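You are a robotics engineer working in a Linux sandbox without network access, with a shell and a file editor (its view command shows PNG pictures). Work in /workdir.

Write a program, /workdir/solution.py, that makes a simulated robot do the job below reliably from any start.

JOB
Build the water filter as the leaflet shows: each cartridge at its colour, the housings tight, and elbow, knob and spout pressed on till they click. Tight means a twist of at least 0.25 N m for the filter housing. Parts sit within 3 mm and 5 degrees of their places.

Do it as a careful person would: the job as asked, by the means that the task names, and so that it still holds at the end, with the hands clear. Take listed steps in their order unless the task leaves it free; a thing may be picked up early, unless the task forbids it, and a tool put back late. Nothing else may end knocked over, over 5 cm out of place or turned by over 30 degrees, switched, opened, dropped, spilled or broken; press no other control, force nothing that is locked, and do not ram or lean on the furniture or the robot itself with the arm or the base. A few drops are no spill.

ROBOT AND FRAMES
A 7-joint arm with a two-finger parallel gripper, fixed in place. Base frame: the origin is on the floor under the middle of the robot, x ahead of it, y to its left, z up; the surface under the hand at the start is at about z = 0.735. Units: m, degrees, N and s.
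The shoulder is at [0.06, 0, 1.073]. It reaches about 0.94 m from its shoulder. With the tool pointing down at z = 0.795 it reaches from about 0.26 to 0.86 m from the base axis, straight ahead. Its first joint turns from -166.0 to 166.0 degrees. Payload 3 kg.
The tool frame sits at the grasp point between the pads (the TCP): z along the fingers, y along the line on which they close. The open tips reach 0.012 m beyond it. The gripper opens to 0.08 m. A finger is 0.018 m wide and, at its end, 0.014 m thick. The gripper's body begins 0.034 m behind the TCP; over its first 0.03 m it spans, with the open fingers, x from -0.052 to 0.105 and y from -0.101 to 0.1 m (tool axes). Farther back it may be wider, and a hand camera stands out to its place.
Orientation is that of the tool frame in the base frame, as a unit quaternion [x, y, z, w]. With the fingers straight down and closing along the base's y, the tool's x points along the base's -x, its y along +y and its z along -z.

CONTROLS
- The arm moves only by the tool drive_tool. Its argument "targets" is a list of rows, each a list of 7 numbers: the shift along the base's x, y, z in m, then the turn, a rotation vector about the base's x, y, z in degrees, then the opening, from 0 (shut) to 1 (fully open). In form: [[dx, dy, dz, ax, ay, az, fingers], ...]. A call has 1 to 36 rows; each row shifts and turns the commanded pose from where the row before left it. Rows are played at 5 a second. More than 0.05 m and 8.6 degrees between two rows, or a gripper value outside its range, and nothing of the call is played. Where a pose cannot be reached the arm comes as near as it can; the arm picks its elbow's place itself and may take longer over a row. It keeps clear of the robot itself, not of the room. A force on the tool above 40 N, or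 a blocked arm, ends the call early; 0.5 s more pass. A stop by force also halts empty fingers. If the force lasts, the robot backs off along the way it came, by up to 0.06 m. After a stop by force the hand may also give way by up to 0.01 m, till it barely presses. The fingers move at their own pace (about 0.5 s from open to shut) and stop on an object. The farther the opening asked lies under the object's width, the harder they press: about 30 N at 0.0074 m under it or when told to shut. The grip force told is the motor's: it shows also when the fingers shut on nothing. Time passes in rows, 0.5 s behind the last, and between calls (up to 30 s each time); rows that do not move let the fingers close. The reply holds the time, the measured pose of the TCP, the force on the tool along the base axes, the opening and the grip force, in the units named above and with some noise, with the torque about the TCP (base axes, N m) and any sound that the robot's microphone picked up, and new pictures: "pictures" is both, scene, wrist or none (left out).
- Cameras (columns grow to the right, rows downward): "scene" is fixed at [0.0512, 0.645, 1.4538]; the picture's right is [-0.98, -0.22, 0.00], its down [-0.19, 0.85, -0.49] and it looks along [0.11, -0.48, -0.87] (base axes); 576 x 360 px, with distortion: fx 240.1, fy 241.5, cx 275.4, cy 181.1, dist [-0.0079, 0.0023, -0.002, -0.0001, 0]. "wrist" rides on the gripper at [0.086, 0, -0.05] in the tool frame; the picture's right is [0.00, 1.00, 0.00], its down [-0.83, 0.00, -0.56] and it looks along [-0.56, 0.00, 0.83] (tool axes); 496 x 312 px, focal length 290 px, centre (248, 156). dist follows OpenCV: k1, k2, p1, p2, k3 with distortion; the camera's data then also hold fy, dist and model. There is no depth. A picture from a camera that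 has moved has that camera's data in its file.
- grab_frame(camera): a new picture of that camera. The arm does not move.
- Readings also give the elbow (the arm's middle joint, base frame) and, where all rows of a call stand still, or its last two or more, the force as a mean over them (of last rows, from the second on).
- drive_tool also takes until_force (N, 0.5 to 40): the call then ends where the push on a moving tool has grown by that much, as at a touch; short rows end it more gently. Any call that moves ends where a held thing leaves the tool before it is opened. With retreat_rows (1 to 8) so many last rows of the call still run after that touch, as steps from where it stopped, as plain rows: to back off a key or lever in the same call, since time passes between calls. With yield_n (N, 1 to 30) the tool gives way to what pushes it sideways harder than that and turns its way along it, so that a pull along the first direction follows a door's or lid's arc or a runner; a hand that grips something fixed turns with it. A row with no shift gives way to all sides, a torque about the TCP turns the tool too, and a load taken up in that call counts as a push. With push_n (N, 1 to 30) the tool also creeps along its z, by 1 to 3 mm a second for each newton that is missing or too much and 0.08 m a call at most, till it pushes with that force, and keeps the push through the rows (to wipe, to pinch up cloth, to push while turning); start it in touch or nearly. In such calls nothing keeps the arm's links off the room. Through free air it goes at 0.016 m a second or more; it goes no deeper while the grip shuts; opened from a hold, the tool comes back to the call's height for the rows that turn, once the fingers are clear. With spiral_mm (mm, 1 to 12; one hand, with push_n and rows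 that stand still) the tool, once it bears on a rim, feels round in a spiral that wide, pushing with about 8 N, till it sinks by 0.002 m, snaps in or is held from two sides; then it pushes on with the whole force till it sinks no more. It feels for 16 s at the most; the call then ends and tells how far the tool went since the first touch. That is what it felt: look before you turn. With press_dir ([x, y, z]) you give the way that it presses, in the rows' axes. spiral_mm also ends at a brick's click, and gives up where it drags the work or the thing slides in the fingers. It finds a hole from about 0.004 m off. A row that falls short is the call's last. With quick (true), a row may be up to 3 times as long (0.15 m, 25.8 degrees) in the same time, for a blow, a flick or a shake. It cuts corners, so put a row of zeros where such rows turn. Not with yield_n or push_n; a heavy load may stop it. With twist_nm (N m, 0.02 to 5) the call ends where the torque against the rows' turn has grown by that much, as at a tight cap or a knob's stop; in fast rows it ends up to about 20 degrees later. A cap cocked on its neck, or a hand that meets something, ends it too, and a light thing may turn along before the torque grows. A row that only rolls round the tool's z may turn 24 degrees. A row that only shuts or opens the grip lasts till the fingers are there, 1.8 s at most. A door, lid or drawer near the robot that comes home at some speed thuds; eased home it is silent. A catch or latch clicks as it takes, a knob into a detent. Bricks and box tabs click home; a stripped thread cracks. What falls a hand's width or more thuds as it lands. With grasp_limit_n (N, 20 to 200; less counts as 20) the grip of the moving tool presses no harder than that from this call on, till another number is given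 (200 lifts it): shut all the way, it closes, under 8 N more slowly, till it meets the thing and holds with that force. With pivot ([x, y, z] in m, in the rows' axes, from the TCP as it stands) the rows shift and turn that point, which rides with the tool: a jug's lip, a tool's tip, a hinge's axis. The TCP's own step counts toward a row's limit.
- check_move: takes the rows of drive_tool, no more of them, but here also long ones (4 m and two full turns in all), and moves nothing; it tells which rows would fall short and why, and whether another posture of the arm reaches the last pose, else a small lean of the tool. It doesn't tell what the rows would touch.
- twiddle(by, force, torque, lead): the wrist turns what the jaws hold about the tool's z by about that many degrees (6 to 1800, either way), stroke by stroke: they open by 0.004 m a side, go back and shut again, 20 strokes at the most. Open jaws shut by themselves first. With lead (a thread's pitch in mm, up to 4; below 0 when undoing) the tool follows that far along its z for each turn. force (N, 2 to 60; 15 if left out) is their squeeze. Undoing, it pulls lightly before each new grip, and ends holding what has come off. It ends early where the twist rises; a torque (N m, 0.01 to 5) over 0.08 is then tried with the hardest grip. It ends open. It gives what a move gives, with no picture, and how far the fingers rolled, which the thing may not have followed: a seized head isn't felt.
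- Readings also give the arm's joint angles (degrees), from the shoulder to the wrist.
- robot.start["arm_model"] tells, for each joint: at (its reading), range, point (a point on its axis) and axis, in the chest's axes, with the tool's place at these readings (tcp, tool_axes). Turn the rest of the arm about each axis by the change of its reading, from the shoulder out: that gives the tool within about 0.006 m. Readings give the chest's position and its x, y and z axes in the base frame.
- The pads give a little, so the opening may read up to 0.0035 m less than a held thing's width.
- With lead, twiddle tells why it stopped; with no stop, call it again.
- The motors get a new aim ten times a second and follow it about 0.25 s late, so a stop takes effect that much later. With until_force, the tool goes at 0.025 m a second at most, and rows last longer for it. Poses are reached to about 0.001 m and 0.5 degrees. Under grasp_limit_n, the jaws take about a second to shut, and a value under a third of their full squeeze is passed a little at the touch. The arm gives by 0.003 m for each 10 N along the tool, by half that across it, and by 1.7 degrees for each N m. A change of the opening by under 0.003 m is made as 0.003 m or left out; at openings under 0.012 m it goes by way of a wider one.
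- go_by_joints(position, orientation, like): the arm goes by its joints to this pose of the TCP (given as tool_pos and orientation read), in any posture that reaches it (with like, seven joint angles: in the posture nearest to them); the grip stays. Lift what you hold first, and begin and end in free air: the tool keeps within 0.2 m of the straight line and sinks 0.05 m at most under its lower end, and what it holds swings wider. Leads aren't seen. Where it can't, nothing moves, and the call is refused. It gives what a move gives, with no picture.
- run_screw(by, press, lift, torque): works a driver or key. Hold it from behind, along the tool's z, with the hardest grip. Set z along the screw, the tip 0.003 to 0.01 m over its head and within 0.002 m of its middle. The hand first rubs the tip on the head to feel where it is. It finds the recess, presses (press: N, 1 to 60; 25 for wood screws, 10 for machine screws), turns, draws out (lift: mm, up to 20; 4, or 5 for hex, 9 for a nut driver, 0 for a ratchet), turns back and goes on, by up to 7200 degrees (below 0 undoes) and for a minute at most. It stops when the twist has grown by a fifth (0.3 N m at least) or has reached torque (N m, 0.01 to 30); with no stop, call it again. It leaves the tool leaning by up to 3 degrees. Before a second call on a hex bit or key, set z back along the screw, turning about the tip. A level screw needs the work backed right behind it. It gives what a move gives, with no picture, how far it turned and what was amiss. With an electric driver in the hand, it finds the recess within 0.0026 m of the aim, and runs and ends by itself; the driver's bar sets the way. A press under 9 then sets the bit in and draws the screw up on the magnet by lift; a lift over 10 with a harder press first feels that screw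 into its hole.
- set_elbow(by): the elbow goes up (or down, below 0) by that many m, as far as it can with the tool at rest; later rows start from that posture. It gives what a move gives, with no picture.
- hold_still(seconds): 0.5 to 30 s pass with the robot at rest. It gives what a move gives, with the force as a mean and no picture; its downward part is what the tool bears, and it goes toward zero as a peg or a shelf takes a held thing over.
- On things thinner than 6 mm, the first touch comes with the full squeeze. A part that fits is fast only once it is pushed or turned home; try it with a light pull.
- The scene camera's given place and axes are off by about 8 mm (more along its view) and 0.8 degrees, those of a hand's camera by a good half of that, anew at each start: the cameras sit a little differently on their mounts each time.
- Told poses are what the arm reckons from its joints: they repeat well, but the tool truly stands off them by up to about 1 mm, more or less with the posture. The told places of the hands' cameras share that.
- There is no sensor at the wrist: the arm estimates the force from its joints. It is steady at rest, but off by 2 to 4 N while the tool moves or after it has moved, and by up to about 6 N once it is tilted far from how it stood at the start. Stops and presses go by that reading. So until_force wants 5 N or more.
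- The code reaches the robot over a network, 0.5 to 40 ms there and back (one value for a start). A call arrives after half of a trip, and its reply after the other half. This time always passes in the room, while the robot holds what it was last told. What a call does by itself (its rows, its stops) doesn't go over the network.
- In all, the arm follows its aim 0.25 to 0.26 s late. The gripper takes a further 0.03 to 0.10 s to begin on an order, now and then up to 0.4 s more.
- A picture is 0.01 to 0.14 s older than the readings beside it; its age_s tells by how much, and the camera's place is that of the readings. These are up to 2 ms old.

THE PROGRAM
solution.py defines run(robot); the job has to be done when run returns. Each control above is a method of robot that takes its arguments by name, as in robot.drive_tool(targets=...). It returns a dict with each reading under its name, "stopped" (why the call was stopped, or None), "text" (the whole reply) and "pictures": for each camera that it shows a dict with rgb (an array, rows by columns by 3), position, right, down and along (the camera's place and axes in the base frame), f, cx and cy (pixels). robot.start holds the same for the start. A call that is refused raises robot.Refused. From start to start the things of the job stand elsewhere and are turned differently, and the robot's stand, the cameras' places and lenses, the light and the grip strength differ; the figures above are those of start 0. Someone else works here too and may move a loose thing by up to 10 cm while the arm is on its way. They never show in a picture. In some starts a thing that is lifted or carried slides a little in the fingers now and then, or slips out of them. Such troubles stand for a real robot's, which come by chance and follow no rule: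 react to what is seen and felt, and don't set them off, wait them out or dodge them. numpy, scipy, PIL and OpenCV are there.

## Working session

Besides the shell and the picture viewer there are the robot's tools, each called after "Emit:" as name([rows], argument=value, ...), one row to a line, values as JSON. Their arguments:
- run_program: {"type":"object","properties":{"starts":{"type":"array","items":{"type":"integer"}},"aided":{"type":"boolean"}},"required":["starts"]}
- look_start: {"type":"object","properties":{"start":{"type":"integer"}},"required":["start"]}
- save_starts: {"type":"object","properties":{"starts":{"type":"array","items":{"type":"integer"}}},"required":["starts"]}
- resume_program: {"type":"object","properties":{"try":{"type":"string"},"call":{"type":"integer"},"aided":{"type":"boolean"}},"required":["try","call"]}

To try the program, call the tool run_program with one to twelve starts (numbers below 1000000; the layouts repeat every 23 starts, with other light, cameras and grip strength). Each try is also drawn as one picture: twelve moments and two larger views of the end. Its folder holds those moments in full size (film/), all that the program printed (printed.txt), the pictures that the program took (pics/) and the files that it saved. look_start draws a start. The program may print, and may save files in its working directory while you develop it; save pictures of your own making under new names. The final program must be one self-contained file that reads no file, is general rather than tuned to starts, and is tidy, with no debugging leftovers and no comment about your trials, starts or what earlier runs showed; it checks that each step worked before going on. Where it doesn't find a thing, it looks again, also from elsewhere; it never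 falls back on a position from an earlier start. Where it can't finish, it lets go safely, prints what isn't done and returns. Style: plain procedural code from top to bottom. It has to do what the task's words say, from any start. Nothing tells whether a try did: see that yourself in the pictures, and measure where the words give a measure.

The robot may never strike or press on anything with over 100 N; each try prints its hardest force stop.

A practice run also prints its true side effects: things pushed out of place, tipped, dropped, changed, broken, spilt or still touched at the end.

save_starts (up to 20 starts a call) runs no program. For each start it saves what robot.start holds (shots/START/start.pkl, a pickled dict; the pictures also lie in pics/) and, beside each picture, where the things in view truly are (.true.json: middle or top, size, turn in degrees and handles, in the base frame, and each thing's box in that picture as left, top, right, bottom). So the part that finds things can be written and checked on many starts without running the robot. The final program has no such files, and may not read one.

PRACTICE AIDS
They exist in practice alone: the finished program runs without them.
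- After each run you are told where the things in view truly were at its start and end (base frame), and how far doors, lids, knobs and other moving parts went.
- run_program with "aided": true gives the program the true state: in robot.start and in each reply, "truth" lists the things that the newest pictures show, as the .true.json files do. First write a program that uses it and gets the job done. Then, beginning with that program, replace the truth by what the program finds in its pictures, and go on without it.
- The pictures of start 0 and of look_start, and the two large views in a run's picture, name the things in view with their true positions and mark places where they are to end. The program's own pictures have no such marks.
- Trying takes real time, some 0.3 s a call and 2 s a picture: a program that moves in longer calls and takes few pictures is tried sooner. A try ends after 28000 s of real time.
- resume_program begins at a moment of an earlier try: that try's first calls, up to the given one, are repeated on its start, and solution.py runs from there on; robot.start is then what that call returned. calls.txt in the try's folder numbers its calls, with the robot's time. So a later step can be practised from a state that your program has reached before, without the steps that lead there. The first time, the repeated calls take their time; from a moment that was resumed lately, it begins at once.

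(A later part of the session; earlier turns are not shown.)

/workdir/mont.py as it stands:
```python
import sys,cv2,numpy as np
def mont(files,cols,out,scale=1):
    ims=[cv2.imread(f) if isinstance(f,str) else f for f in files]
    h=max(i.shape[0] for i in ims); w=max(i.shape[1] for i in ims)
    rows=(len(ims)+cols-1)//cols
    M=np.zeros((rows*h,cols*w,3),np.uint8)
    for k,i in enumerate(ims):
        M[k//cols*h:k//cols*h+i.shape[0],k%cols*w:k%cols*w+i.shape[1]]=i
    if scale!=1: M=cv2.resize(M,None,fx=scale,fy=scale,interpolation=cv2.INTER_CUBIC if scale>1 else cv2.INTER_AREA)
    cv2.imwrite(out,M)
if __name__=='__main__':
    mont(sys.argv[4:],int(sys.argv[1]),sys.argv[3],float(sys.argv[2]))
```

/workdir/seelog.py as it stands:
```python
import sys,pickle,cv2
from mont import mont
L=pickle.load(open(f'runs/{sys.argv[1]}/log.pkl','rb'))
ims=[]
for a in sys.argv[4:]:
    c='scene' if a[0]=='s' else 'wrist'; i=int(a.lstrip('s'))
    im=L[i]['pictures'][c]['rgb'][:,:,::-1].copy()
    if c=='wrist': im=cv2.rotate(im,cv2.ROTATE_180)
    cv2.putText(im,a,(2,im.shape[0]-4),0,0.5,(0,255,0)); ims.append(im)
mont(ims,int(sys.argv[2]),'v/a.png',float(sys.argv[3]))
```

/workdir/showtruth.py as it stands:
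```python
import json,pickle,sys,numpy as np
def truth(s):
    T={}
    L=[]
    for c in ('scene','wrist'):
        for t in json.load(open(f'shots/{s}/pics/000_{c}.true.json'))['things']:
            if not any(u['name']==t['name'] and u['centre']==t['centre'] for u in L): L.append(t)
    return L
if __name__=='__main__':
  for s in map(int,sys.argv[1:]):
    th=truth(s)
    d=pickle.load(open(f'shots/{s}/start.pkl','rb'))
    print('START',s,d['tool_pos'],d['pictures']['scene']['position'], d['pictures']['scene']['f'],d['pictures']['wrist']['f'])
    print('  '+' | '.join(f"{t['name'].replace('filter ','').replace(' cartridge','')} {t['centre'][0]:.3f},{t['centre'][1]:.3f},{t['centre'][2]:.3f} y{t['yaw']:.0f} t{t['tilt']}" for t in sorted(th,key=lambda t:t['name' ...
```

View /workdir/start0/pics/000_scene.png

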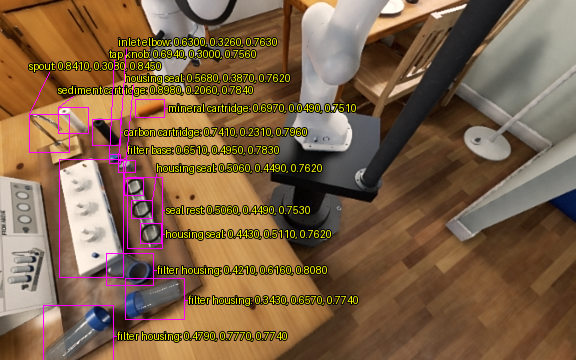

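View /workdir/start0/pics/000_wrist.png

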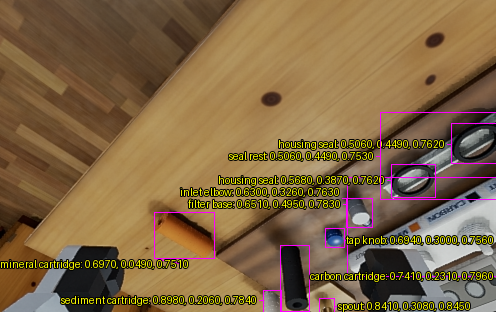

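```bash
cd /workdir; python3 showtruth.py $(seq 0 22); cat runs/014_start3/printed.txt | cut -c1-220; cat solution.py
```

```text
START 0 [0.3944, 0.1533, 1.0351] [0.0512 0.645  1.4538] 240.1 290.4
  carbon 0.741,0.231,0.796 y53 t0 | base 0.651,0.495,0.783 y-45 t0 | housing 0.479,0.777,0.774 y58 t91 | housing 0.421,0.616,0.808 y-45 t0 | housing 0.343,0.657,0.774 y-146 t91 | inlet elbow 0.630,0.326,0.763 y-135 t0 | mineral 0.697,0.049,0.751 y136 t90 | seal rest 0.506,0.449,0.753 y-45 t0 | sediment 0.898,0.206,0.784 y-104 t0 | spout 0.841,0.308,0.845 y-85 t3 | tap knob 0.694,0.300,0.756 y148 t0
START 1 [0.0967, 0.4289, 1.0016] [0.3998 0.6459 1.4635] 288.4 290.4
  carbon 0.714,0.206,0.796 y-151 t0 | base 0.650,0.488,0.783 y-46 t0 | housing 0.506,0.749,0.774 y-124 t91 | housing 0.477,0.650,0.774 y25 t91 | housing 0.319,0.612,0.808 y-46 t0 | inlet elbow 0.641,0.322,0.760 y135 t90 | mineral 0.744,0.155,0.796 y4 t0 | sediment 0.880,0.150,0.784 y24 t0 | spout 0.839,0.299,0.845 y-86 t3 | tap knob 0.691,0.287,0.756 y172 t0
START 2 [0.4557, 0.0866, 1.0319] [0.0567 0.4967 1.2956] 253.0 290.4
  carbon 0.730,0.205,0.796 y-114 t0 | base 0.651,0.495,0.783 y-45 t0 | housing 0.366,0.785,0.768 y135 t85 | housing 0.421,0.616,0.808 y-45 t0 | housing 0.321,0.566,0.774 y-28 t91 | inlet elbow 0.630,0.326,0.763 y-135 t0 | mineral 0.680,0.109,0.784 y-41 t0 | sediment 0.843,0.134,0.784 y-116 t0 | spout 0.841,0.308,0.845 y-85 t3 | tap knob 0.665,0.283,0.756 y-45 t0
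START 3 [0.4808, 0.0655, 1.0442] [ 0.0582 -0.4967  1.4573] 301.9 290.4
  carbon 0.544,-0.366,0.796 y71 t0 | base 0.701,-0.117,0.783 y-91 t0 | housing 0.782,0.199,0.774 y145 t91 | housing 0.698,0.153,0.774 y169 t91 | housing 0.548,0.180,0.774 y-53 t91 | inlet elbow 0.564,-0.219,0.763 y179 t0 | mineral 0.535,-0.417,0.796 y94 t0 | seal rest 0.568,-0.044,0.753 y-91 t0 | sediment 0.634,-0.526,0.784 y36 t0 | spout 0.698,-0.384,0.845 y-131 t3 | tap knob 0.587,-0.269,0.756 y5 t0 | walnut pastry board 0.661,-0.116,0.741 y-91 t0
START 4 [0.3217, 0.4095, 1.0083] [0.3994 0.6454 1.4536] 299.4 290.4
  carbon 0.760,0.124,0.796 y52 t0 | base 0.686,0.389,0.783 y-45 t0 | housing 0.503,0.658,0.774 y14 t91 | housing 0.436,0.487,0.774 y150 t91 | housing 0.321,0.515,0.773 y-132 t90 | inlet elbow 0.665,0.220,0.763 y-135 t0 | mineral 0.848,0.046,0.796 y-167 t0 | seal rest 0.541,0.343,0.753 y-45 t0 | sediment 0.924,0.078,0.784 y-165 t0 | spout 0.876,0.202,0.845 y-85 t3 | tap knob 0.700,0.177,0.756 y-45 t0 | walnut pastry board 0.658,0.361,0.741 y-45 t0
START 5 [0.4947, 0.0356, 1.0662] [0.2222 0.6445 1.4542] 267.2 290.4
  carbon 0.681,0.108,0.796 y-115 t0 | base 0.651,0.424,0.783 y-45 t0 | housing 0.494,0.658,0.774 y100 t91 | housing 0.421,0.545,0.808 y-45 t0 | housing 0.280,0.517,0.773 y-112 t90 | inlet elbow 0.656,0.271,0.760 y54 t90 | mineral 0.824,0.044,0.784 y-85 t0 | sediment 0.853,0.126,0.796 y138 t0 | spout 0.841,0.237,0.845 y-85 t3 | tap knob 0.682,0.216,0.756 y148 t0
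START 6 [0.476, -0.0907, 1.021] [0.2243 0.6451 1.2947] 218.7 290.4
  carbon 0.689,0.176,0.796 y40 t0 | base 0.651,0.495,0.783 y-45 t0 | housing 0.518,0.746,0.774 y32 t91 | housing 0.421,0.616,0.808 y-45 t0 | housing 0.329,0.596,0.774 y4 t91 | inlet elbow 0.630,0.326,0.763 y-135 t0 | mineral 0.812,0.121,0.784 y23 t0 | sediment 0.893,0.187,0.784 y166 t0 | spout 0.841,0.308,0.845 y-85 t3 | tap knob 0.669,0.269,0.756 y156 t0
START 7 [0.4356, -0.0511, 1.1013] [0.0579 0.6484 1.2968] 209.7 290.4
  carbon 0.635,0.165,0.796 y-165 t0 | base 0.641,0.499,0.783 y-46 t0 | housing 0.486,0.703,0.774 y5 t91 | housing 0.378,0.572,0.774 y55 t91 | housing 0.279,0.613,0.773 y135 t92 | inlet elbow 0.594,0.290,0.763 y-135 t0 | mineral 0.803,0.088,0.784 y100 t0 | sediment 0.821,0.180,0.796 y-116 t0 | spout 0.806,0.273,0.845 y-85 t3 | tap knob 0.630,0.233,0.756 y-134 t0
START 8 [0.3932, -0.2841, 1.0044] [0.3972 0.4951 1.454 ] 272.9 290.4
  carbon 0.535,-0.417,0.796 y134 t0 | base 0.710,-0.160,0.783 y-90 t0 | housing 0.804,0.155,0.774 y137 t91 | housing 0.645,0.131,0.774 y36 t91 | housing 0.549,0.178,0.774 y-180 t91 | inlet elbow 0.576,-0.265,0.763 y180 t0 | mineral 0.487,-0.513,0.784 y41 t0 | seal rest 0.575,-0.090,0.753 y-90 t0 | sediment 0.593,-0.539,0.784 y160 t0 | spout 0.712,-0.427,0.845 y-130 t3 | tap knob 0.570,-0.320,0.756 y-90 t0 | walnut pastry board 0.670,-0.160,0.741 y-90 t0
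START 9 [0.3899, 0.2183, 1.1013] [0.399  0.4972 1.4529] 270.2 290.4
  carbon 0.575,0.089,0.752 y-45 t90 | base 0.642,0.416,0.783 y-44 t0 | housing 0.327,0.685,0.768 y139 t97 | housing 0.410,0.533,0.808 y-44 t0 | housing 0.325,0.570,0.774 y-118 t91 | inlet elbow 0.624,0.246,0.763 y-134 t0 | mineral 0.819,-0.032,0.751 y46 t90 | seal rest 0.498,0.367,0.753 y-44 t0 | sediment 0.893,0.038,0.752 y39 t90 | spout 0.835,0.232,0.845 y-84 t3 | tap knob 0.683,0.203,0.756 y8 t0
START 10 [0.4303, -0.0318, 1.1011] [0.056  0.4985 1.455 ] 269.4 290.4
  carbon 0.541,0.151,0.751 y135 t90 | base 0.573,0.482,0.783 y-44 t0 | housing 0.277,0.748,0.769 y135 t84 | housing 0.350,0.616,0.808 y-45 t0 | housing 0.236,0.644,0.774 y135 t93 | inlet elbow 0.564,0.329,0.760 y69 t90 | mineral 0.714,0.175,0.796 y26 t0 | sediment 0.862,0.162,0.751 y44 t90 | spout 0.770,0.308,0.845 y-85 t3 | tap knob 0.594,0.283,0.756 y-45 t0
START 11 [0.3897, 0.1298, 1.0565] [0.2193 0.4972 1.4534] 236.4 290.4
  carbon 0.716,0.170,0.796 y-58 t0 | base 0.702,0.484,0.783 y-50 t0 | housing 0.456,0.580,0.808 y-45 t0 | housing 0.368,0.629,0.774 y135 t92 | inlet elbow 0.685,0.320,0.760 y141 t90 | mineral 0.762,0.034,0.784 y-75 t0 | seal rest 0.541,0.414,0.753 y-45 t0 | sediment 0.930,0.150,0.784 y44 t0 | spout 0.876,0.272,0.845 y-85 t3 | tap knob 0.700,0.247,0.756 y-45 t0
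START 12 [0.4678, 0.1741, 1.0032] [0.4005 0.6458 1.4533] 289.7 290.4
  carbon 0.706,0.185,0.796 y77 t0 | base 0.615,0.459,0.783 y-45 t0 | housing 0.412,0.708,0.774 y111 t91 | housing 0.373,0.615,0.774 y-73 t91 | housing 0.261,0.586,0.774 y-120 t91 | inlet elbow 0.594,0.290,0.763 y-135 t0 | mineral 0.827,0.111,0.784 y-24 t0 | seal rest 0.470,0.414,0.753 y-45 t0 | sediment 0.792,0.184,0.796 y-45 t0 | spout 0.806,0.272,0.845 y-85 t3 | tap knob 0.666,0.235,0.756 y98 t0 | walnut pastry board 0.587,0.431,0.741 y-45 t0
START 13 [0.1455, 0.4646, 1.0751] [0.0553 0.6465 1.2946] 311.7 290.4
  carbon 0.737,0.156,0.796 y-83 t0 | base 0.686,0.460,0.783 y-45 t0 | housing 0.514,0.699,0.774 y146 t91 | housing 0.483,0.591,0.774 y-156 t91 | housing 0.354,0.529,0.774 y-57 t91 | inlet elbow 0.665,0.290,0.763 y-135 t0 | mineral 0.856,0.023,0.752 y-142 t90 | sediment 0.891,0.062,0.751 y22 t90 | spout 0.876,0.273,0.845 y-85 t3 | tap knob 0.700,0.247,0.756 y-45 t0
START 14 [0.507, 0.2024, 1.0917] [0.3996 0.4962 1.2931] 204.3 290.4
  carbon 0.810,0.098,0.796 y-59 t0 | base 0.728,0.342,0.783 y-45 t0 | housing 0.458,0.620,0.769 y135 t98 | housing 0.498,0.462,0.808 y-45 t0 | housing 0.421,0.514,0.773 y135 t92 | inlet elbow 0.707,0.172,0.763 y-135 t0 | mineral 0.858,-0.022,0.796 y-125 t0 | seal rest 0.583,0.295,0.753 y-45 t0 | sediment 0.956,-0.004,0.784 y-108 t0 | spout 0.919,0.155,0.845 y-85 t3 | tap knob 0.742,0.130,0.756 y-45 t0 | walnut pastry board 0.700,0.313,0.741 y-45 t0
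START 15 [0.3754, 0.4151, 1.0074] [0.3987 0.6463 1.4532] 297.5 290.4
  carbon 0.663,0.162,0.784 y-67 t0 | base 0.651,0.495,0.783 y-45 t0 | housing 0.434,0.762,0.774 y44 t91 | housing 0.460,0.644,0.774 y-143 t91 | housing 0.340,0.589,0.774 y11 t91 | inlet elbow 0.655,0.356,0.760 y-23 t90 | mineral 0.771,0.182,0.796 y149 t0 | seal rest 0.506,0.449,0.753 y-45 t0 | sediment 0.827,0.219,0.796 y-45 t0 | spout 0.841,0.308,0.845 y-85 t3 | tap knob 0.671,0.265,0.756 y-120 t0 | walnut pastry board 0.622,0.467,0.741 y-45 t0
START 16 [0.4295, 0.2437, 1.0074] [0.4005 0.4964 1.2931] 221.1 290.4
  carbon 0.699,0.128,0.784 y31 t0 | base 0.686,0.459,0.783 y-45 t0 | housing 0.523,0.673,0.774 y91 t91 | housing 0.456,0.580,0.808 y-45 t0 | housing 0.340,0.540,0.773 y-123 t90 | inlet elbow 0.693,0.316,0.760 y76 t90 | mineral 0.808,0.030,0.784 y141 t0 | seal rest 0.541,0.414,0.753 y-45 t0 | sediment 0.929,0.111,0.751 y44 t90 | spout 0.876,0.272,0.845 y-85 t3 | tap knob 0.700,0.247,0.756 y-45 t0 | walnut pastry board 0.658,0.431,0.741 y-45 t0
START 17 [0.3959, 0.1091, 1.0935] [0.058  0.6499 1.4561] 228.6 290.4
  carbon 0.727,0.277,0.796 y-16 t0 | base 0.615,0.530,0.783 y-45 t0 | housing 0.442,0.786,0.774 y-120 t91 | housing 0.385,0.651,0.808 y-45 t0 | housing 0.310,0.596,0.774 y-134 t91 | inlet elbow 0.594,0.361,0.763 y-135 t0 | mineral 0.752,0.113,0.784 y-13 t0 | sediment 0.870,0.209,0.784 y143 t0 | spout 0.806,0.343,0.845 y-85 t3 | tap knob 0.660,0.326,0.756 y72 t0
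START 18 [0.4211, 0.1692, 0.9997] [0.2239 0.4984 1.2938] 237.5 290.4
  carbon 0.611,0.141,0.784 y-61 t0 | base 0.629,0.465,0.783 y121 t0 | housing 0.300,0.734,0.762 y-115 t91 | housing 0.385,0.580,0.808 y-45 t0 | housing 0.297,0.539,0.774 y15 t91 | inlet elbow 0.603,0.301,0.760 y50 t90 | mineral 0.716,0.035,0.784 y93 t0 | seal rest 0.470,0.414,0.753 y-45 t0 | sediment 0.784,0.159,0.796 y12 t0 | spout 0.806,0.272,0.845 y-85 t3 | tap knob 0.629,0.247,0.756 y-45 t0 | walnut pastry board 0.587,0.431,0.741 y-45 t0
START 19 [0.3563, 0.2987, 1.1039] [0.4047 0.6481 1.4538] 205.5 290.4
  carbon 0.829,0.177,0.796 y115 t0 | base 0.721,0.424,0.783 y-45 t0 | housing 0.451,0.728,0.768 y135 t97 | housing 0.520,0.553,0.774 y20 t91 | housing 0.382,0.495,0.774 y-135 t92 | inlet elbow 0.701,0.255,0.763 y-135 t0 | mineral 0.815,-0.049,0.752 y-44 t90 | seal rest 0.576,0.378,0.753 y-45 t0 | sediment 0.955,0.115,0.784 y109 t0 | spout 0.912,0.237,0.845 y-85 t3 | tap knob 0.735,0.212,0.756 y-45 t0
START 20 [0.4555, 0.0593, 1.0991] [0.4028 0.6447 1.4543] 265.2 290.4
  carbon 0.719,0.053,0.796 y66 t0 | base 0.685,0.373,0.783 y-46 t0 | housing 0.464,0.624,0.773 y162 t90 | housing 0.501,0.543,0.774 y-29 t91 | housing 0.347,0.481,0.774 y107 t91 | inlet elbow 0.676,0.235,0.760 y5 t90 | mineral 0.804,0.073,0.796 y-88 t0 | seal rest 0.539,0.329,0.753 y-46 t0 | sediment 0.944,0.057,0.784 y106 t0 | spout 0.873,0.185,0.845 y-86 t3 | tap knob 0.708,0.155,0.756 y-11 t0
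START 21 [0.3883, 0.2911, 0.9987] [0.2207 0.6459 1.4533] 281.6 290.4
  carbon 0.693,0.102,0.796 y-24 t0 | base 0.651,0.424,0.783 y-45 t0 | housing 0.348,0.680,0.762 y32 t91 | housing 0.416,0.582,0.774 y41 t91 | housing 0.289,0.515,0.773 y-135 t92 | inlet elbow 0.630,0.255,0.763 y-135 t0 | mineral 0.720,0.025,0.784 y-138 t0 | seal rest 0.506,0.378,0.753 y-45 t0 | sediment 0.856,0.075,0.784 y-84 t0 | spout 0.841,0.237,0.845 y-85 t3 | tap knob 0.665,0.212,0.756 y-45 t0 | walnut pastry board 0.622,0.396,0.741 y-45 t0
START 22 [0.4676, 0.1299, 1.0193] [0.2258 0.6468 1.2954] 228.4 290.4
  carbon 0.628,0.123,0.784 y-73 t0 | base 0.617,0.447,0.783 y-56 t0 | housing 0.414,0.696,0.774 y13 t91 | housing 0.429,0.600,0.774 y53 t91 | housing 0.280,0.527,0.773 y-135 t92 | inlet elbow 0.594,0.290,0.763 y-135 t0 | mineral 0.793,0.063,0.784 y18 t0 | seal rest 0.470,0.414,0.753 y-45 t0 | sediment 0.859,0.082,0.752 y-142 t90 | spout 0.806,0.272,0.845 y-85 t3 | tap knob 0.644,0.226,0.756 y-53 t0 | walnut pastry board 0.587,0.431,0.741 y-45 t0
0 [1.8, 3.1, 2.8] [-0.04, -0.07, 0.06] 
1 [1.9, 1.1, 1.5] [-0.12, -0.12, 0.08] 
2 [1.9, -0.2, -1.0] [-0.05, -0.05, 0.13] 
3 [0.9, 4.6, 1.9] [-0.09, -0.17, 0.02] 
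4 [2.2, 1.1, -0.9] [0.14, -0.12, 0.07] 
5 [0.7, 3.1, 0.5] [-0.01, 0.01, 0.06] 
6 [-0.4, -0.4, 2.6] [0.11, -0.08, -0.08] 
7 [0.3, 0.8, 2.0] [-0.05, 0.04, -0.05] 
8 [-2.8, 2.4, 0.4] [0.15, -0.31, -0.01] 
9 [-0.5, 3.0, -0.6] [-0.04, -0.19, 0.08] 
10 [-3.6, 3.1, 1.6] [-0.24, 0.0, -0.53] stopped in row 12: the torque grew by th
11 [-1.2, 2.1, -1.4] [-0.38, -0.44, -0.57] stopped in row 3: the torque grew by the
     0 filter housing [0.702, -0.028, 0.848] 79.0 0 rel tcp [ 0.0009 -0.0002 -0.1488]
knob 297.4 [0.5855, -0.2705, 0.7617] F [-1.29, 1.34, -0.01] T [-0.19, -0.12, 0.13] w 0.0264 26.6  
     1 tap knob [0.669, -0.273, 0.807] 116.0 1 rel tcp [-0.0003  0.0005 -0.0046]
63.5:1 62.6:1 61.6:1 60.5:1 59.5:0 59.3:2 59.2:4 59.1:6 59.1:6 59.0:8 58.8:10 58.7:12 58.6:14 58.4:15 49.9:1 49.8:3 49.8:5 49.7:7 49.7:9 49.6:11 49.6:12 49.5:14 49.4:16 48.3:17
 327.9 [0.6685, -0.2745, 0.7953] F [-5.8, 2.3, 16.8] T [-0.14, 0.18, -0.05] w 0.0264 27.1  {'heard': 'snap'}
     2 tap knob [0.669, -0.274, 0.791] 116.0 0 rel tcp [ 0.0005  0.0005 -0.0043]
     3 tap knob [0.669, -0.274, 0.791] 116.0 0 rel tcp [-0.0004 -0.0014 -0.1684]
{'name': 'spout', 'centre': [0.703, -0.374, 0.844], 'size': [0.025, 0.087, 0.171], 'yaw': -143.0, 'tilt': 6, 'foot_top_z': [0.754, 0.934]}
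spout 343.8 [0.7173, -0.3928, 0.9038] F [-0.74, -0.16, 1.34] T [-0.02, -0.06, -0.02] w 0.0096 26.1  
     5 spout [0.702, -0.375, 0.844] -142.0 6 rel tcp [-0.0153  0.0178 -0.0598]
     6 spout [0.702, -0.375, 0.924] -142.0 6 rel tcp [-0.0155  0.0177 -0.0596]
     8 spout [0.689, -0.276, 0.937] -90.0 6 rel tcp [-0.0234 -0.0014 -0.0598]
import numpy as np, cv2, time, pickle
from scipy.spatial.transform import Rotation as Rot
np.set_printoptions(precision=4,suppress=True)
def pose(r):
    return np.array(r['tool_pos'],float), Rot.from_quat(r['orientation']).as_matrix()
def Rz(d): return Rot.from_euler('z',d,degrees=True).as_matrix()
def Ry(d): return Rot.from_euler('y',d,degrees=True).as_matrix()
def Rx(d): return Rot.from_euler('x',d,degrees=True).as_matrix()
DOWN=np.diag([-1.,1,-1]); Z=np.array([0,0,1.])
class S: pass
LOG=[]
def init(robot):
    S.robot=robot; S.r=robot.start; S.g=min(1,S.r['gripper_width']/0.08)
def drive(rows,**kw):
    S.r=S.robot.drive_tool(targets=[list(map(float,r)) for r in rows],**kw); return S.r
def show(tag=''):
    r=S.r; skip=('stopped','text','t','tool_pos','orientation','contact_force','mean force','torque','gripper_width','gripper_force','joint angles','elbow',"joints allow a turn about the tool's z of",'chest position','chest axes','truth','pictures','stops so far')
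    print(tag,r['t'],r['tool_pos'],'F',r.get('mean force',r['contact_force']),'T',r['torque'],'w',r['gripper_width'],r['gripper_force'],(r['stopped'] or '')[:90],{k:v for k,v in r.items() if k not in skip and not k.startswith('stopped in')} or '')
def move(p,R=None,g=None,step=0.045,ang=8.0,fine=False,**kw):
    p0,R0=pose(S.r); R=R0 if R is None else R
    if g is not None: S.g=g
    d=np.array(p)-p0; rv=Rot.from_matrix(R@R0.T).as_rotvec(degrees=True)
    n=int(max(1,np.ceil(np.linalg.norm(d)/step),np.ceil(np.linalg.norm(rv)/ang)))
    rows=[list(d/n)+list(rv/n)+[S.g] for _ in range(n)]
    for i in range(0,len(rows),36):
        drive(rows[i:i+36],**kw)
        if S.r['stopped']: break
    if fine: move(p,R)
    return S.r
def still(n=2,g=None,**kw):
    if g is not None: S.g=g
    return drive([[0,0,0,0,0,0,S.g]]*n,**kw)
def pic(*names):
    r=still(1,pictures='both'); LOG.append(r)
    for t in r.get('truth',[]):
        if any(n in t['name'] for n in names): print('   ',len(LOG)-1,t['name'],t['centre'],t['yaw'],t['tilt'],t['foot_top_z'])
def save(): pickle.dump(LOG,open('log.pkl','wb'))
CAMP=np.array([0.086,0,-0.05]); CAMA=np.array([-0.5628,0,0.8266])
def look(target,dist,yaw,pitch,*names):
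    R=Rz(yaw)@Ry(pitch-55.75)@DOWN
    move(np.array(target)-dist*(R@CAMA)-R@CAMP,R); pic(*names)
BASE=np.array([0.69975,-0.1173,0.747]); BR=Rz(-91.23)
def onbase(x,y,z): return BASE+BR@np.array([x,y,z])
def near(name,p,tag=''):
    r=still(1,pictures='wrist'); LOG.append(r)
    for t in r['truth']:
        if name in t['name'] and np.hypot(*(np.array(t['centre'])-p)[:2])<0.045: print('   ',tag,len(LOG)-1,t['name'],t['centre'],t['yaw'],t['tilt'],'rel tcp',np.array(t['centre'])-r['tool_pos']); return t
def press(deep):
    out=[]
    for k in range(int(deep/0.001)):
        drive([[0,0,-0.001,0,0,0,S.g],[0,0,0,0,0,0,S.g]]); r=S.r
        out.append(f"{1000*(r['tool_pos'][2]-0.747):.1f}:{r['contact_force'][2]:.0f}"+str(r.get('sound',''))+(r['stopped'] or ''))
        if r['contact_force'][2]>26 or r['stopped']: break
    print(' '.join(out)); show()
def run(robot):
    init(robot); S.g=0
    b=onbase(-0.09,0,0); still(1,0.8); tot=0
    for k in range(12):
        p=b+Z*(0.152-0.003*tot/360)
        move(p,Rz(55)@Ry(-12)@DOWN,0.8,fine=True); still(1,0)
        drive([[0,0,-0.003*100/360/12,0,0,-100/12,0]]*12,twist_nm=0.4); tot+=100
        r=S.r; print(k,r['contact_force'],r['torque'],(r['stopped'] or '')[:40]); st=r['stopped']
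        still(1,0.8)
    move(b+Z*0.25,DOWN); near('filter housing',b)
    # knob
    c=np.array([0.5855,-0.2701,0.747]); R=Rz(60)@Ry(-20)@DOWN
    move([0.55,-0.15,1.02]); move([0.56,-0.24,1.0],Rz(-20)@DOWN,0.045/0.08); R=Rz(-20)@DOWN
    move(c+Z*0.05,fine=True); move(c+Z*0.0145,step=0.01); still(2,0); show('knob')
    move(c+Z*0.2); q=onbase(0.157,-0.027,0); move(q+Z*0.22,Rz(-90)@Rz(180)@DOWN); move(q+Z*0.064,fine=True); near('knob',q)
    press(0.024); near('knob',q); still(1,0.5); move(q+Z*0.22); near('knob',q)
    # spout
    t=[t for t in still(1,pictures='both')['truth'] if t['name']=='spout'][0]; print(t)
    a=Rz(t['yaw']); c=np.array(t['centre'])+a@[0,0.0315-0.004-0.004,0.0855-0.026]
    R=Rz(t['yaw']+90)@DOWN
    move([0.66,-0.3,1.05],R,0.4); move(c+Z*0.07,fine=True); pic(); move(c,step=0.015); still(2,0); show('spout'); near('spout',c)
    move(c+Z*0.08,step=0.01); t=near('spout',c); pic()
    q=onbase(0.157,0.024,0); R2=Rz(-91.23+90)@DOWN
    move(q+Z*0.25+BR@[0,-0.008,0],R2,fine=True); near('spout',q); pic()
    save()
```

```bash
cd /workdir; python3 seelog.py 014_start3 3 1 4 5 6 7 8 9; python3 - <<'E'
import json
print(json.dumps(json.load(open('shots/0/pics/000_scene.true.json')))[:2500])
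import pickle
d=pickle.load(open('shots/0/start.pkl','rb'))
print(d['text'])
print(d['arm_model'])
E
```

```text
{"time_s": 0.0, "things": [{"name": "filter base", "centre": [0.651, 0.495, 0.783], "size": [0.37, 0.1, 0.072], "yaw": -45.0, "tilt": 0, "foot_top_z": [0.747, 0.819], "box": [59, 159, 123, 277]}, {"name": "housing seal", "centre": [0.443, 0.511, 0.762], "size": [0.055, 0.055, 0.006], "yaw": -45.0, "tilt": 0, "foot_top_z": [0.759, 0.765], "box": [140, 223, 161, 243]}, {"name": "sediment cartridge", "centre": [0.898, 0.206, 0.784], "size": [0.033, 0.033, 0.098], "yaw": -104.0, "tilt": 0, "foot_top_z": [0.735, 0.833], "box": [58, 107, 88, 133]}, {"name": "housing seal", "centre": [0.506, 0.449, 0.762], "size": [0.055, 0.055, 0.006], "yaw": -45.0, "tilt": 0, "foot_top_z": [0.759, 0.765], "box": [131, 200, 152, 218]}, {"name": "carbon cartridge", "centre": [0.741, 0.231, 0.796], "size": [0.033, 0.033, 0.098], "yaw": 53.0, "tilt": 0, "foot_top_z": [0.747, 0.845], "box": [92, 119, 120, 145]}, {"name": "housing seal", "centre": [0.568, 0.387, 0.762], "size": [0.055, 0.055, 0.006], "yaw": -45.0, "tilt": 0, "foot_top_z": [0.759, 0.765], "box": [124, 178, 143, 195]}, {"name": "mineral cartridge", "centre": [0.697, 0.049, 0.751], "size": [0.033, 0.033, 0.098], "yaw": 136.0, "tilt": 90, "foot_top_z": [0.729, 0.774], "box": [135, 99, 164, 117]}, {"name": "filter housing", "centre": [0.479, 0.777, 0.774], "size": [0.055, 0.055, 0.122], "yaw": 58.0, "tilt": 91, "foot_top_z": [0.745, 0.802], "box": [43, 305, 113, 368]}, {"name": "filter housing", "centre": [0.421, 0.616, 0.808], "size": [0.055, 0.055, 0.122], "yaw": -45.0, "tilt": 0, "foot_top_z": [0.747, 0.869], "box": [106, 253, 153, 285]}, {"name": "filter housing", "centre": [0.343, 0.657, 0.774], "size": [0.055, 0.055, 0.122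], "yaw": -146.0, "tilt": 91, "foot_top_z": [0.745, 0.802], "box": [125, 278, 184, 319]}, {"name": "spout", "centre": [0.841, 0.308, 0.845], "size": [0.025, 0.087, 0.171], "yaw": -85.0, "tilt": 3, "foot_top_z": [0.757, 0.933], "box": [29, 114, 69, 152]}, {"name": "tap knob", "centre": [0.694, 0.3, 0.756], "size": [0.027, 0.027, 0.019], "yaw": 148.0, "tilt": 0, "foot_top_z": [0.747, 0.766], "box": [109, 154, 120, 163]}, {"name": "inlet elbow", "centre": [0.63, 0.326, 0.763], "size": [0.037, 0.026, 0.032], "yaw": -135.0, "tilt": 0, "foot_top_z": [0.747, 0.779], "box": [118, 160, 135, 172]}, {"name": "seal rest", "centre": [0.506, 0.449, 0.753], "size": [0.25, 0.032, 0.012], "yaw": -45.0, "tilt": 0, "foot_top_z": [0.747, 0.759], "box": [127, 177, 162, 248]}]}
t: 0.0
tool_pos: [0.3944, 0.1533, 1.0351]
orientation: [0.0, 1.0, -0.001, 0.0]
contact_force: [0.0, 0.0, 0.0]
torque: [0.0, 0.0, 0.0]
gripper_width: 0.08
gripper_force: 0.1
joint angles: [23.1, -29.6, 1.5, 153.6, 0.8, 56.1, 23.9]
elbow: [-0.0188, -0.0311, 1.3879]
chest position: [-0.0001, 0.0001, 1.073]
chest axes: [[1.0, 0.0, 0.0], [0.0, 1.0, 0.0], [0.0, 0.0, 1.0]]
{'at': [23.1, -29.64, 1.5, 153.62, 0.84, 56.05, 23.89], 'range': [[-164.0, 164.0], [-99.0, 99.0], [-164.0, 164.0], [6.0, 174.0], [-164.0, 164.0], [-33.0, 179.0], [-209.0, 119.0]], 'point': [[0.06, 0.0, 0.0], [0.06, 0.0, 0.0], [-0.0838, -0.0613, 0.2746], [-0.0187, -0.0312, 0.3154], [0.314, 0.1177, 0.1692], [0.314, 0.1177, 0.1692], [0.3945, 0.1533, 0.0621]], 'axis': [[0.0, 0.0, 1.0], [-0.3923, 0.9199, 0.0], [-0.455, -0.194, 0.8691], [-0.4131, 0.9106, -0.013], [0.7581, 0.3359, -0.559], [-0.4057, 0.914, -0.0008], [-0.0003, -0.0011, -1.0]], 'slides': [False, False, False, False, False, False, False], 'tcp': [0.3944, 0.1532, -0.0379], 'tool_axes': [[-1.0, -0.0007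, 0.0003], [-0.0007, 1.0, -0.0011], [-0.0003, -0.0011, -1.0]]}
```

View /workdir/v/a.png

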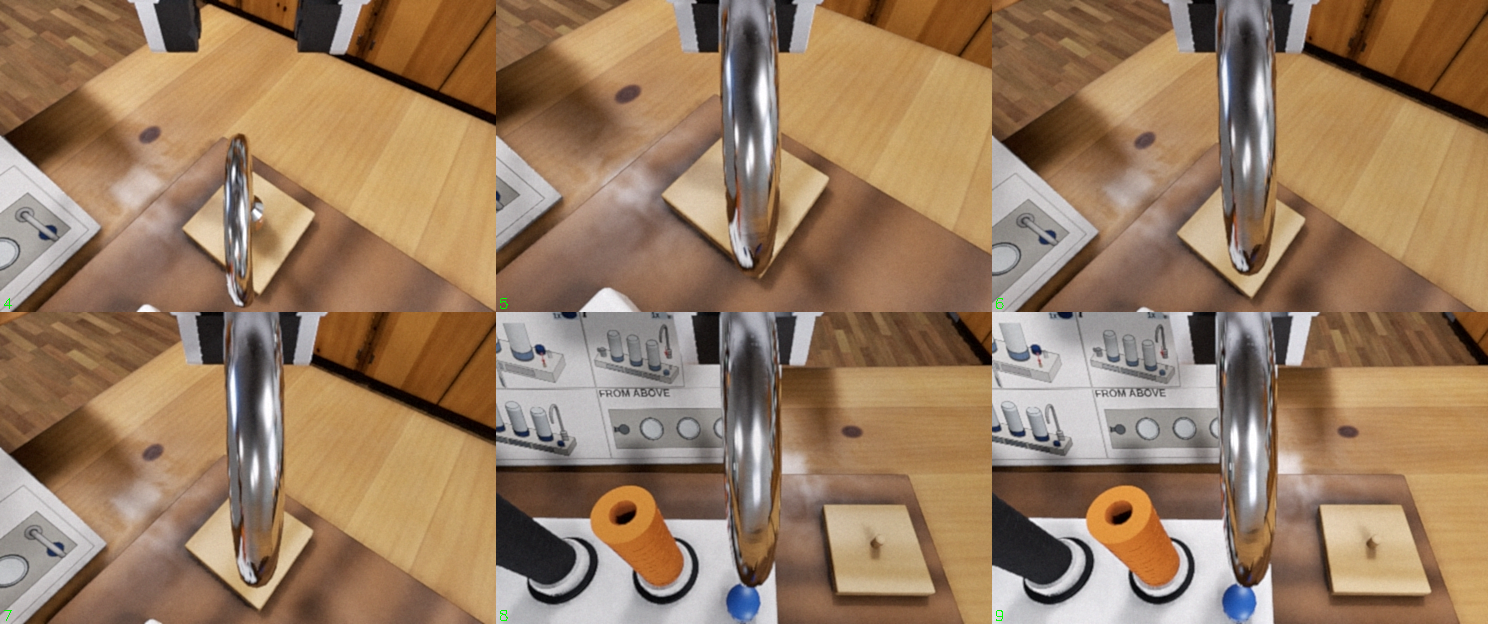

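```bash
cd /workdir
mkdir -p src; python3 - <<'E'
import json,glob
S=set()
for f in glob.glob('shots/*/pics/*.true.json'):
    for t in json.load(open(f))['things']: S.add((t['name'],tuple(t['size'])))
for s in sorted(S): print(s)
E
cat runs/014_start3/calls.txt | tail -60 | cut -c1-200; python3 mont.py 4 0.8 v/a.png shots/{1,5,10,11,15,16,18,20,2,9,14,19}/pics/000_scene.png
```

```text
('carbon cartridge', (0.033, 0.033, 0.098))
('filter base', (0.37, 0.1, 0.072))
('filter housing', (0.055, 0.055, 0.122))
('housing seal', (0.055, 0.055, 0.006))
('inlet elbow', (0.037, 0.026, 0.032))
('mineral cartridge', (0.033, 0.033, 0.098))
('seal rest', (0.25, 0.032, 0.012))
('sediment cartridge', (0.033, 0.033, 0.098))
('spout', (0.025, 0.087, 0.171))
('tap knob', (0.027, 0.027, 0.019))
('walnut pastry board', (0.72, 0.33, 0.012))
191 282.4 s drive_tool
192 283.8 s drive_tool
193 284.8 s drive_tool
194 285.7 s drive_tool
195 287.7 s drive_tool
196 288.4 s drive_tool
197 290.7 s drive_tool
198 291.8 s drive_tool
199 294.1 s drive_tool
200 294.9 s drive_tool
201 296.2 s drive_tool
202 297.4 s drive_tool
203 298.9 s drive_tool
204 302.3 s drive_tool
205 303.6 s drive_tool
206 304.6 s drive_tool
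207 305.3 s drive_tool
208 306.2 s drive_tool
209 307.2 s drive_tool
210 308.1 s drive_tool
211 309.1 s drive_tool
212 310.0 s drive_tool
213 310.9 s drive_tool
214 311.9 s drive_tool
215 312.8 s drive_tool
216 313.8 s drive_tool
217 314.7 s drive_tool
218 315.6 s drive_tool
219 316.6 s drive_tool
220 317.5 s drive_tool
221 318.5 s drive_tool
222 319.4 s drive_tool
223 320.4 s drive_tool
224 321.3 s drive_tool
225 322.2 s drive_tool
226 323.2 s drive_tool
227 324.1 s drive_tool
228 325.0 s drive_tool
229 326.0 s drive_tool
230 326.9 s drive_tool
231 327.9 s drive_tool
232 328.6 s drive_tool
233 330.0 s drive_tool
234 331.3 s drive_tool
235 332.0 s drive_tool
236 332.8 s drive_tool
237 336.9 s drive_tool
238 338.8 s drive_tool
239 340.3 s drive_tool
240 341.1 s drive_tool
241 342.6 s drive_tool
242 343.8 s drive_tool
243 344.5 s drive_tool
244 346.6 s drive_tool
245 347.4 s drive_tool
246 348.1 s drive_tool
247 350.1 s drive_tool
248 350.8 s drive_tool
249 351.6 s drive_tool
250 352.3 s drive_tool
```

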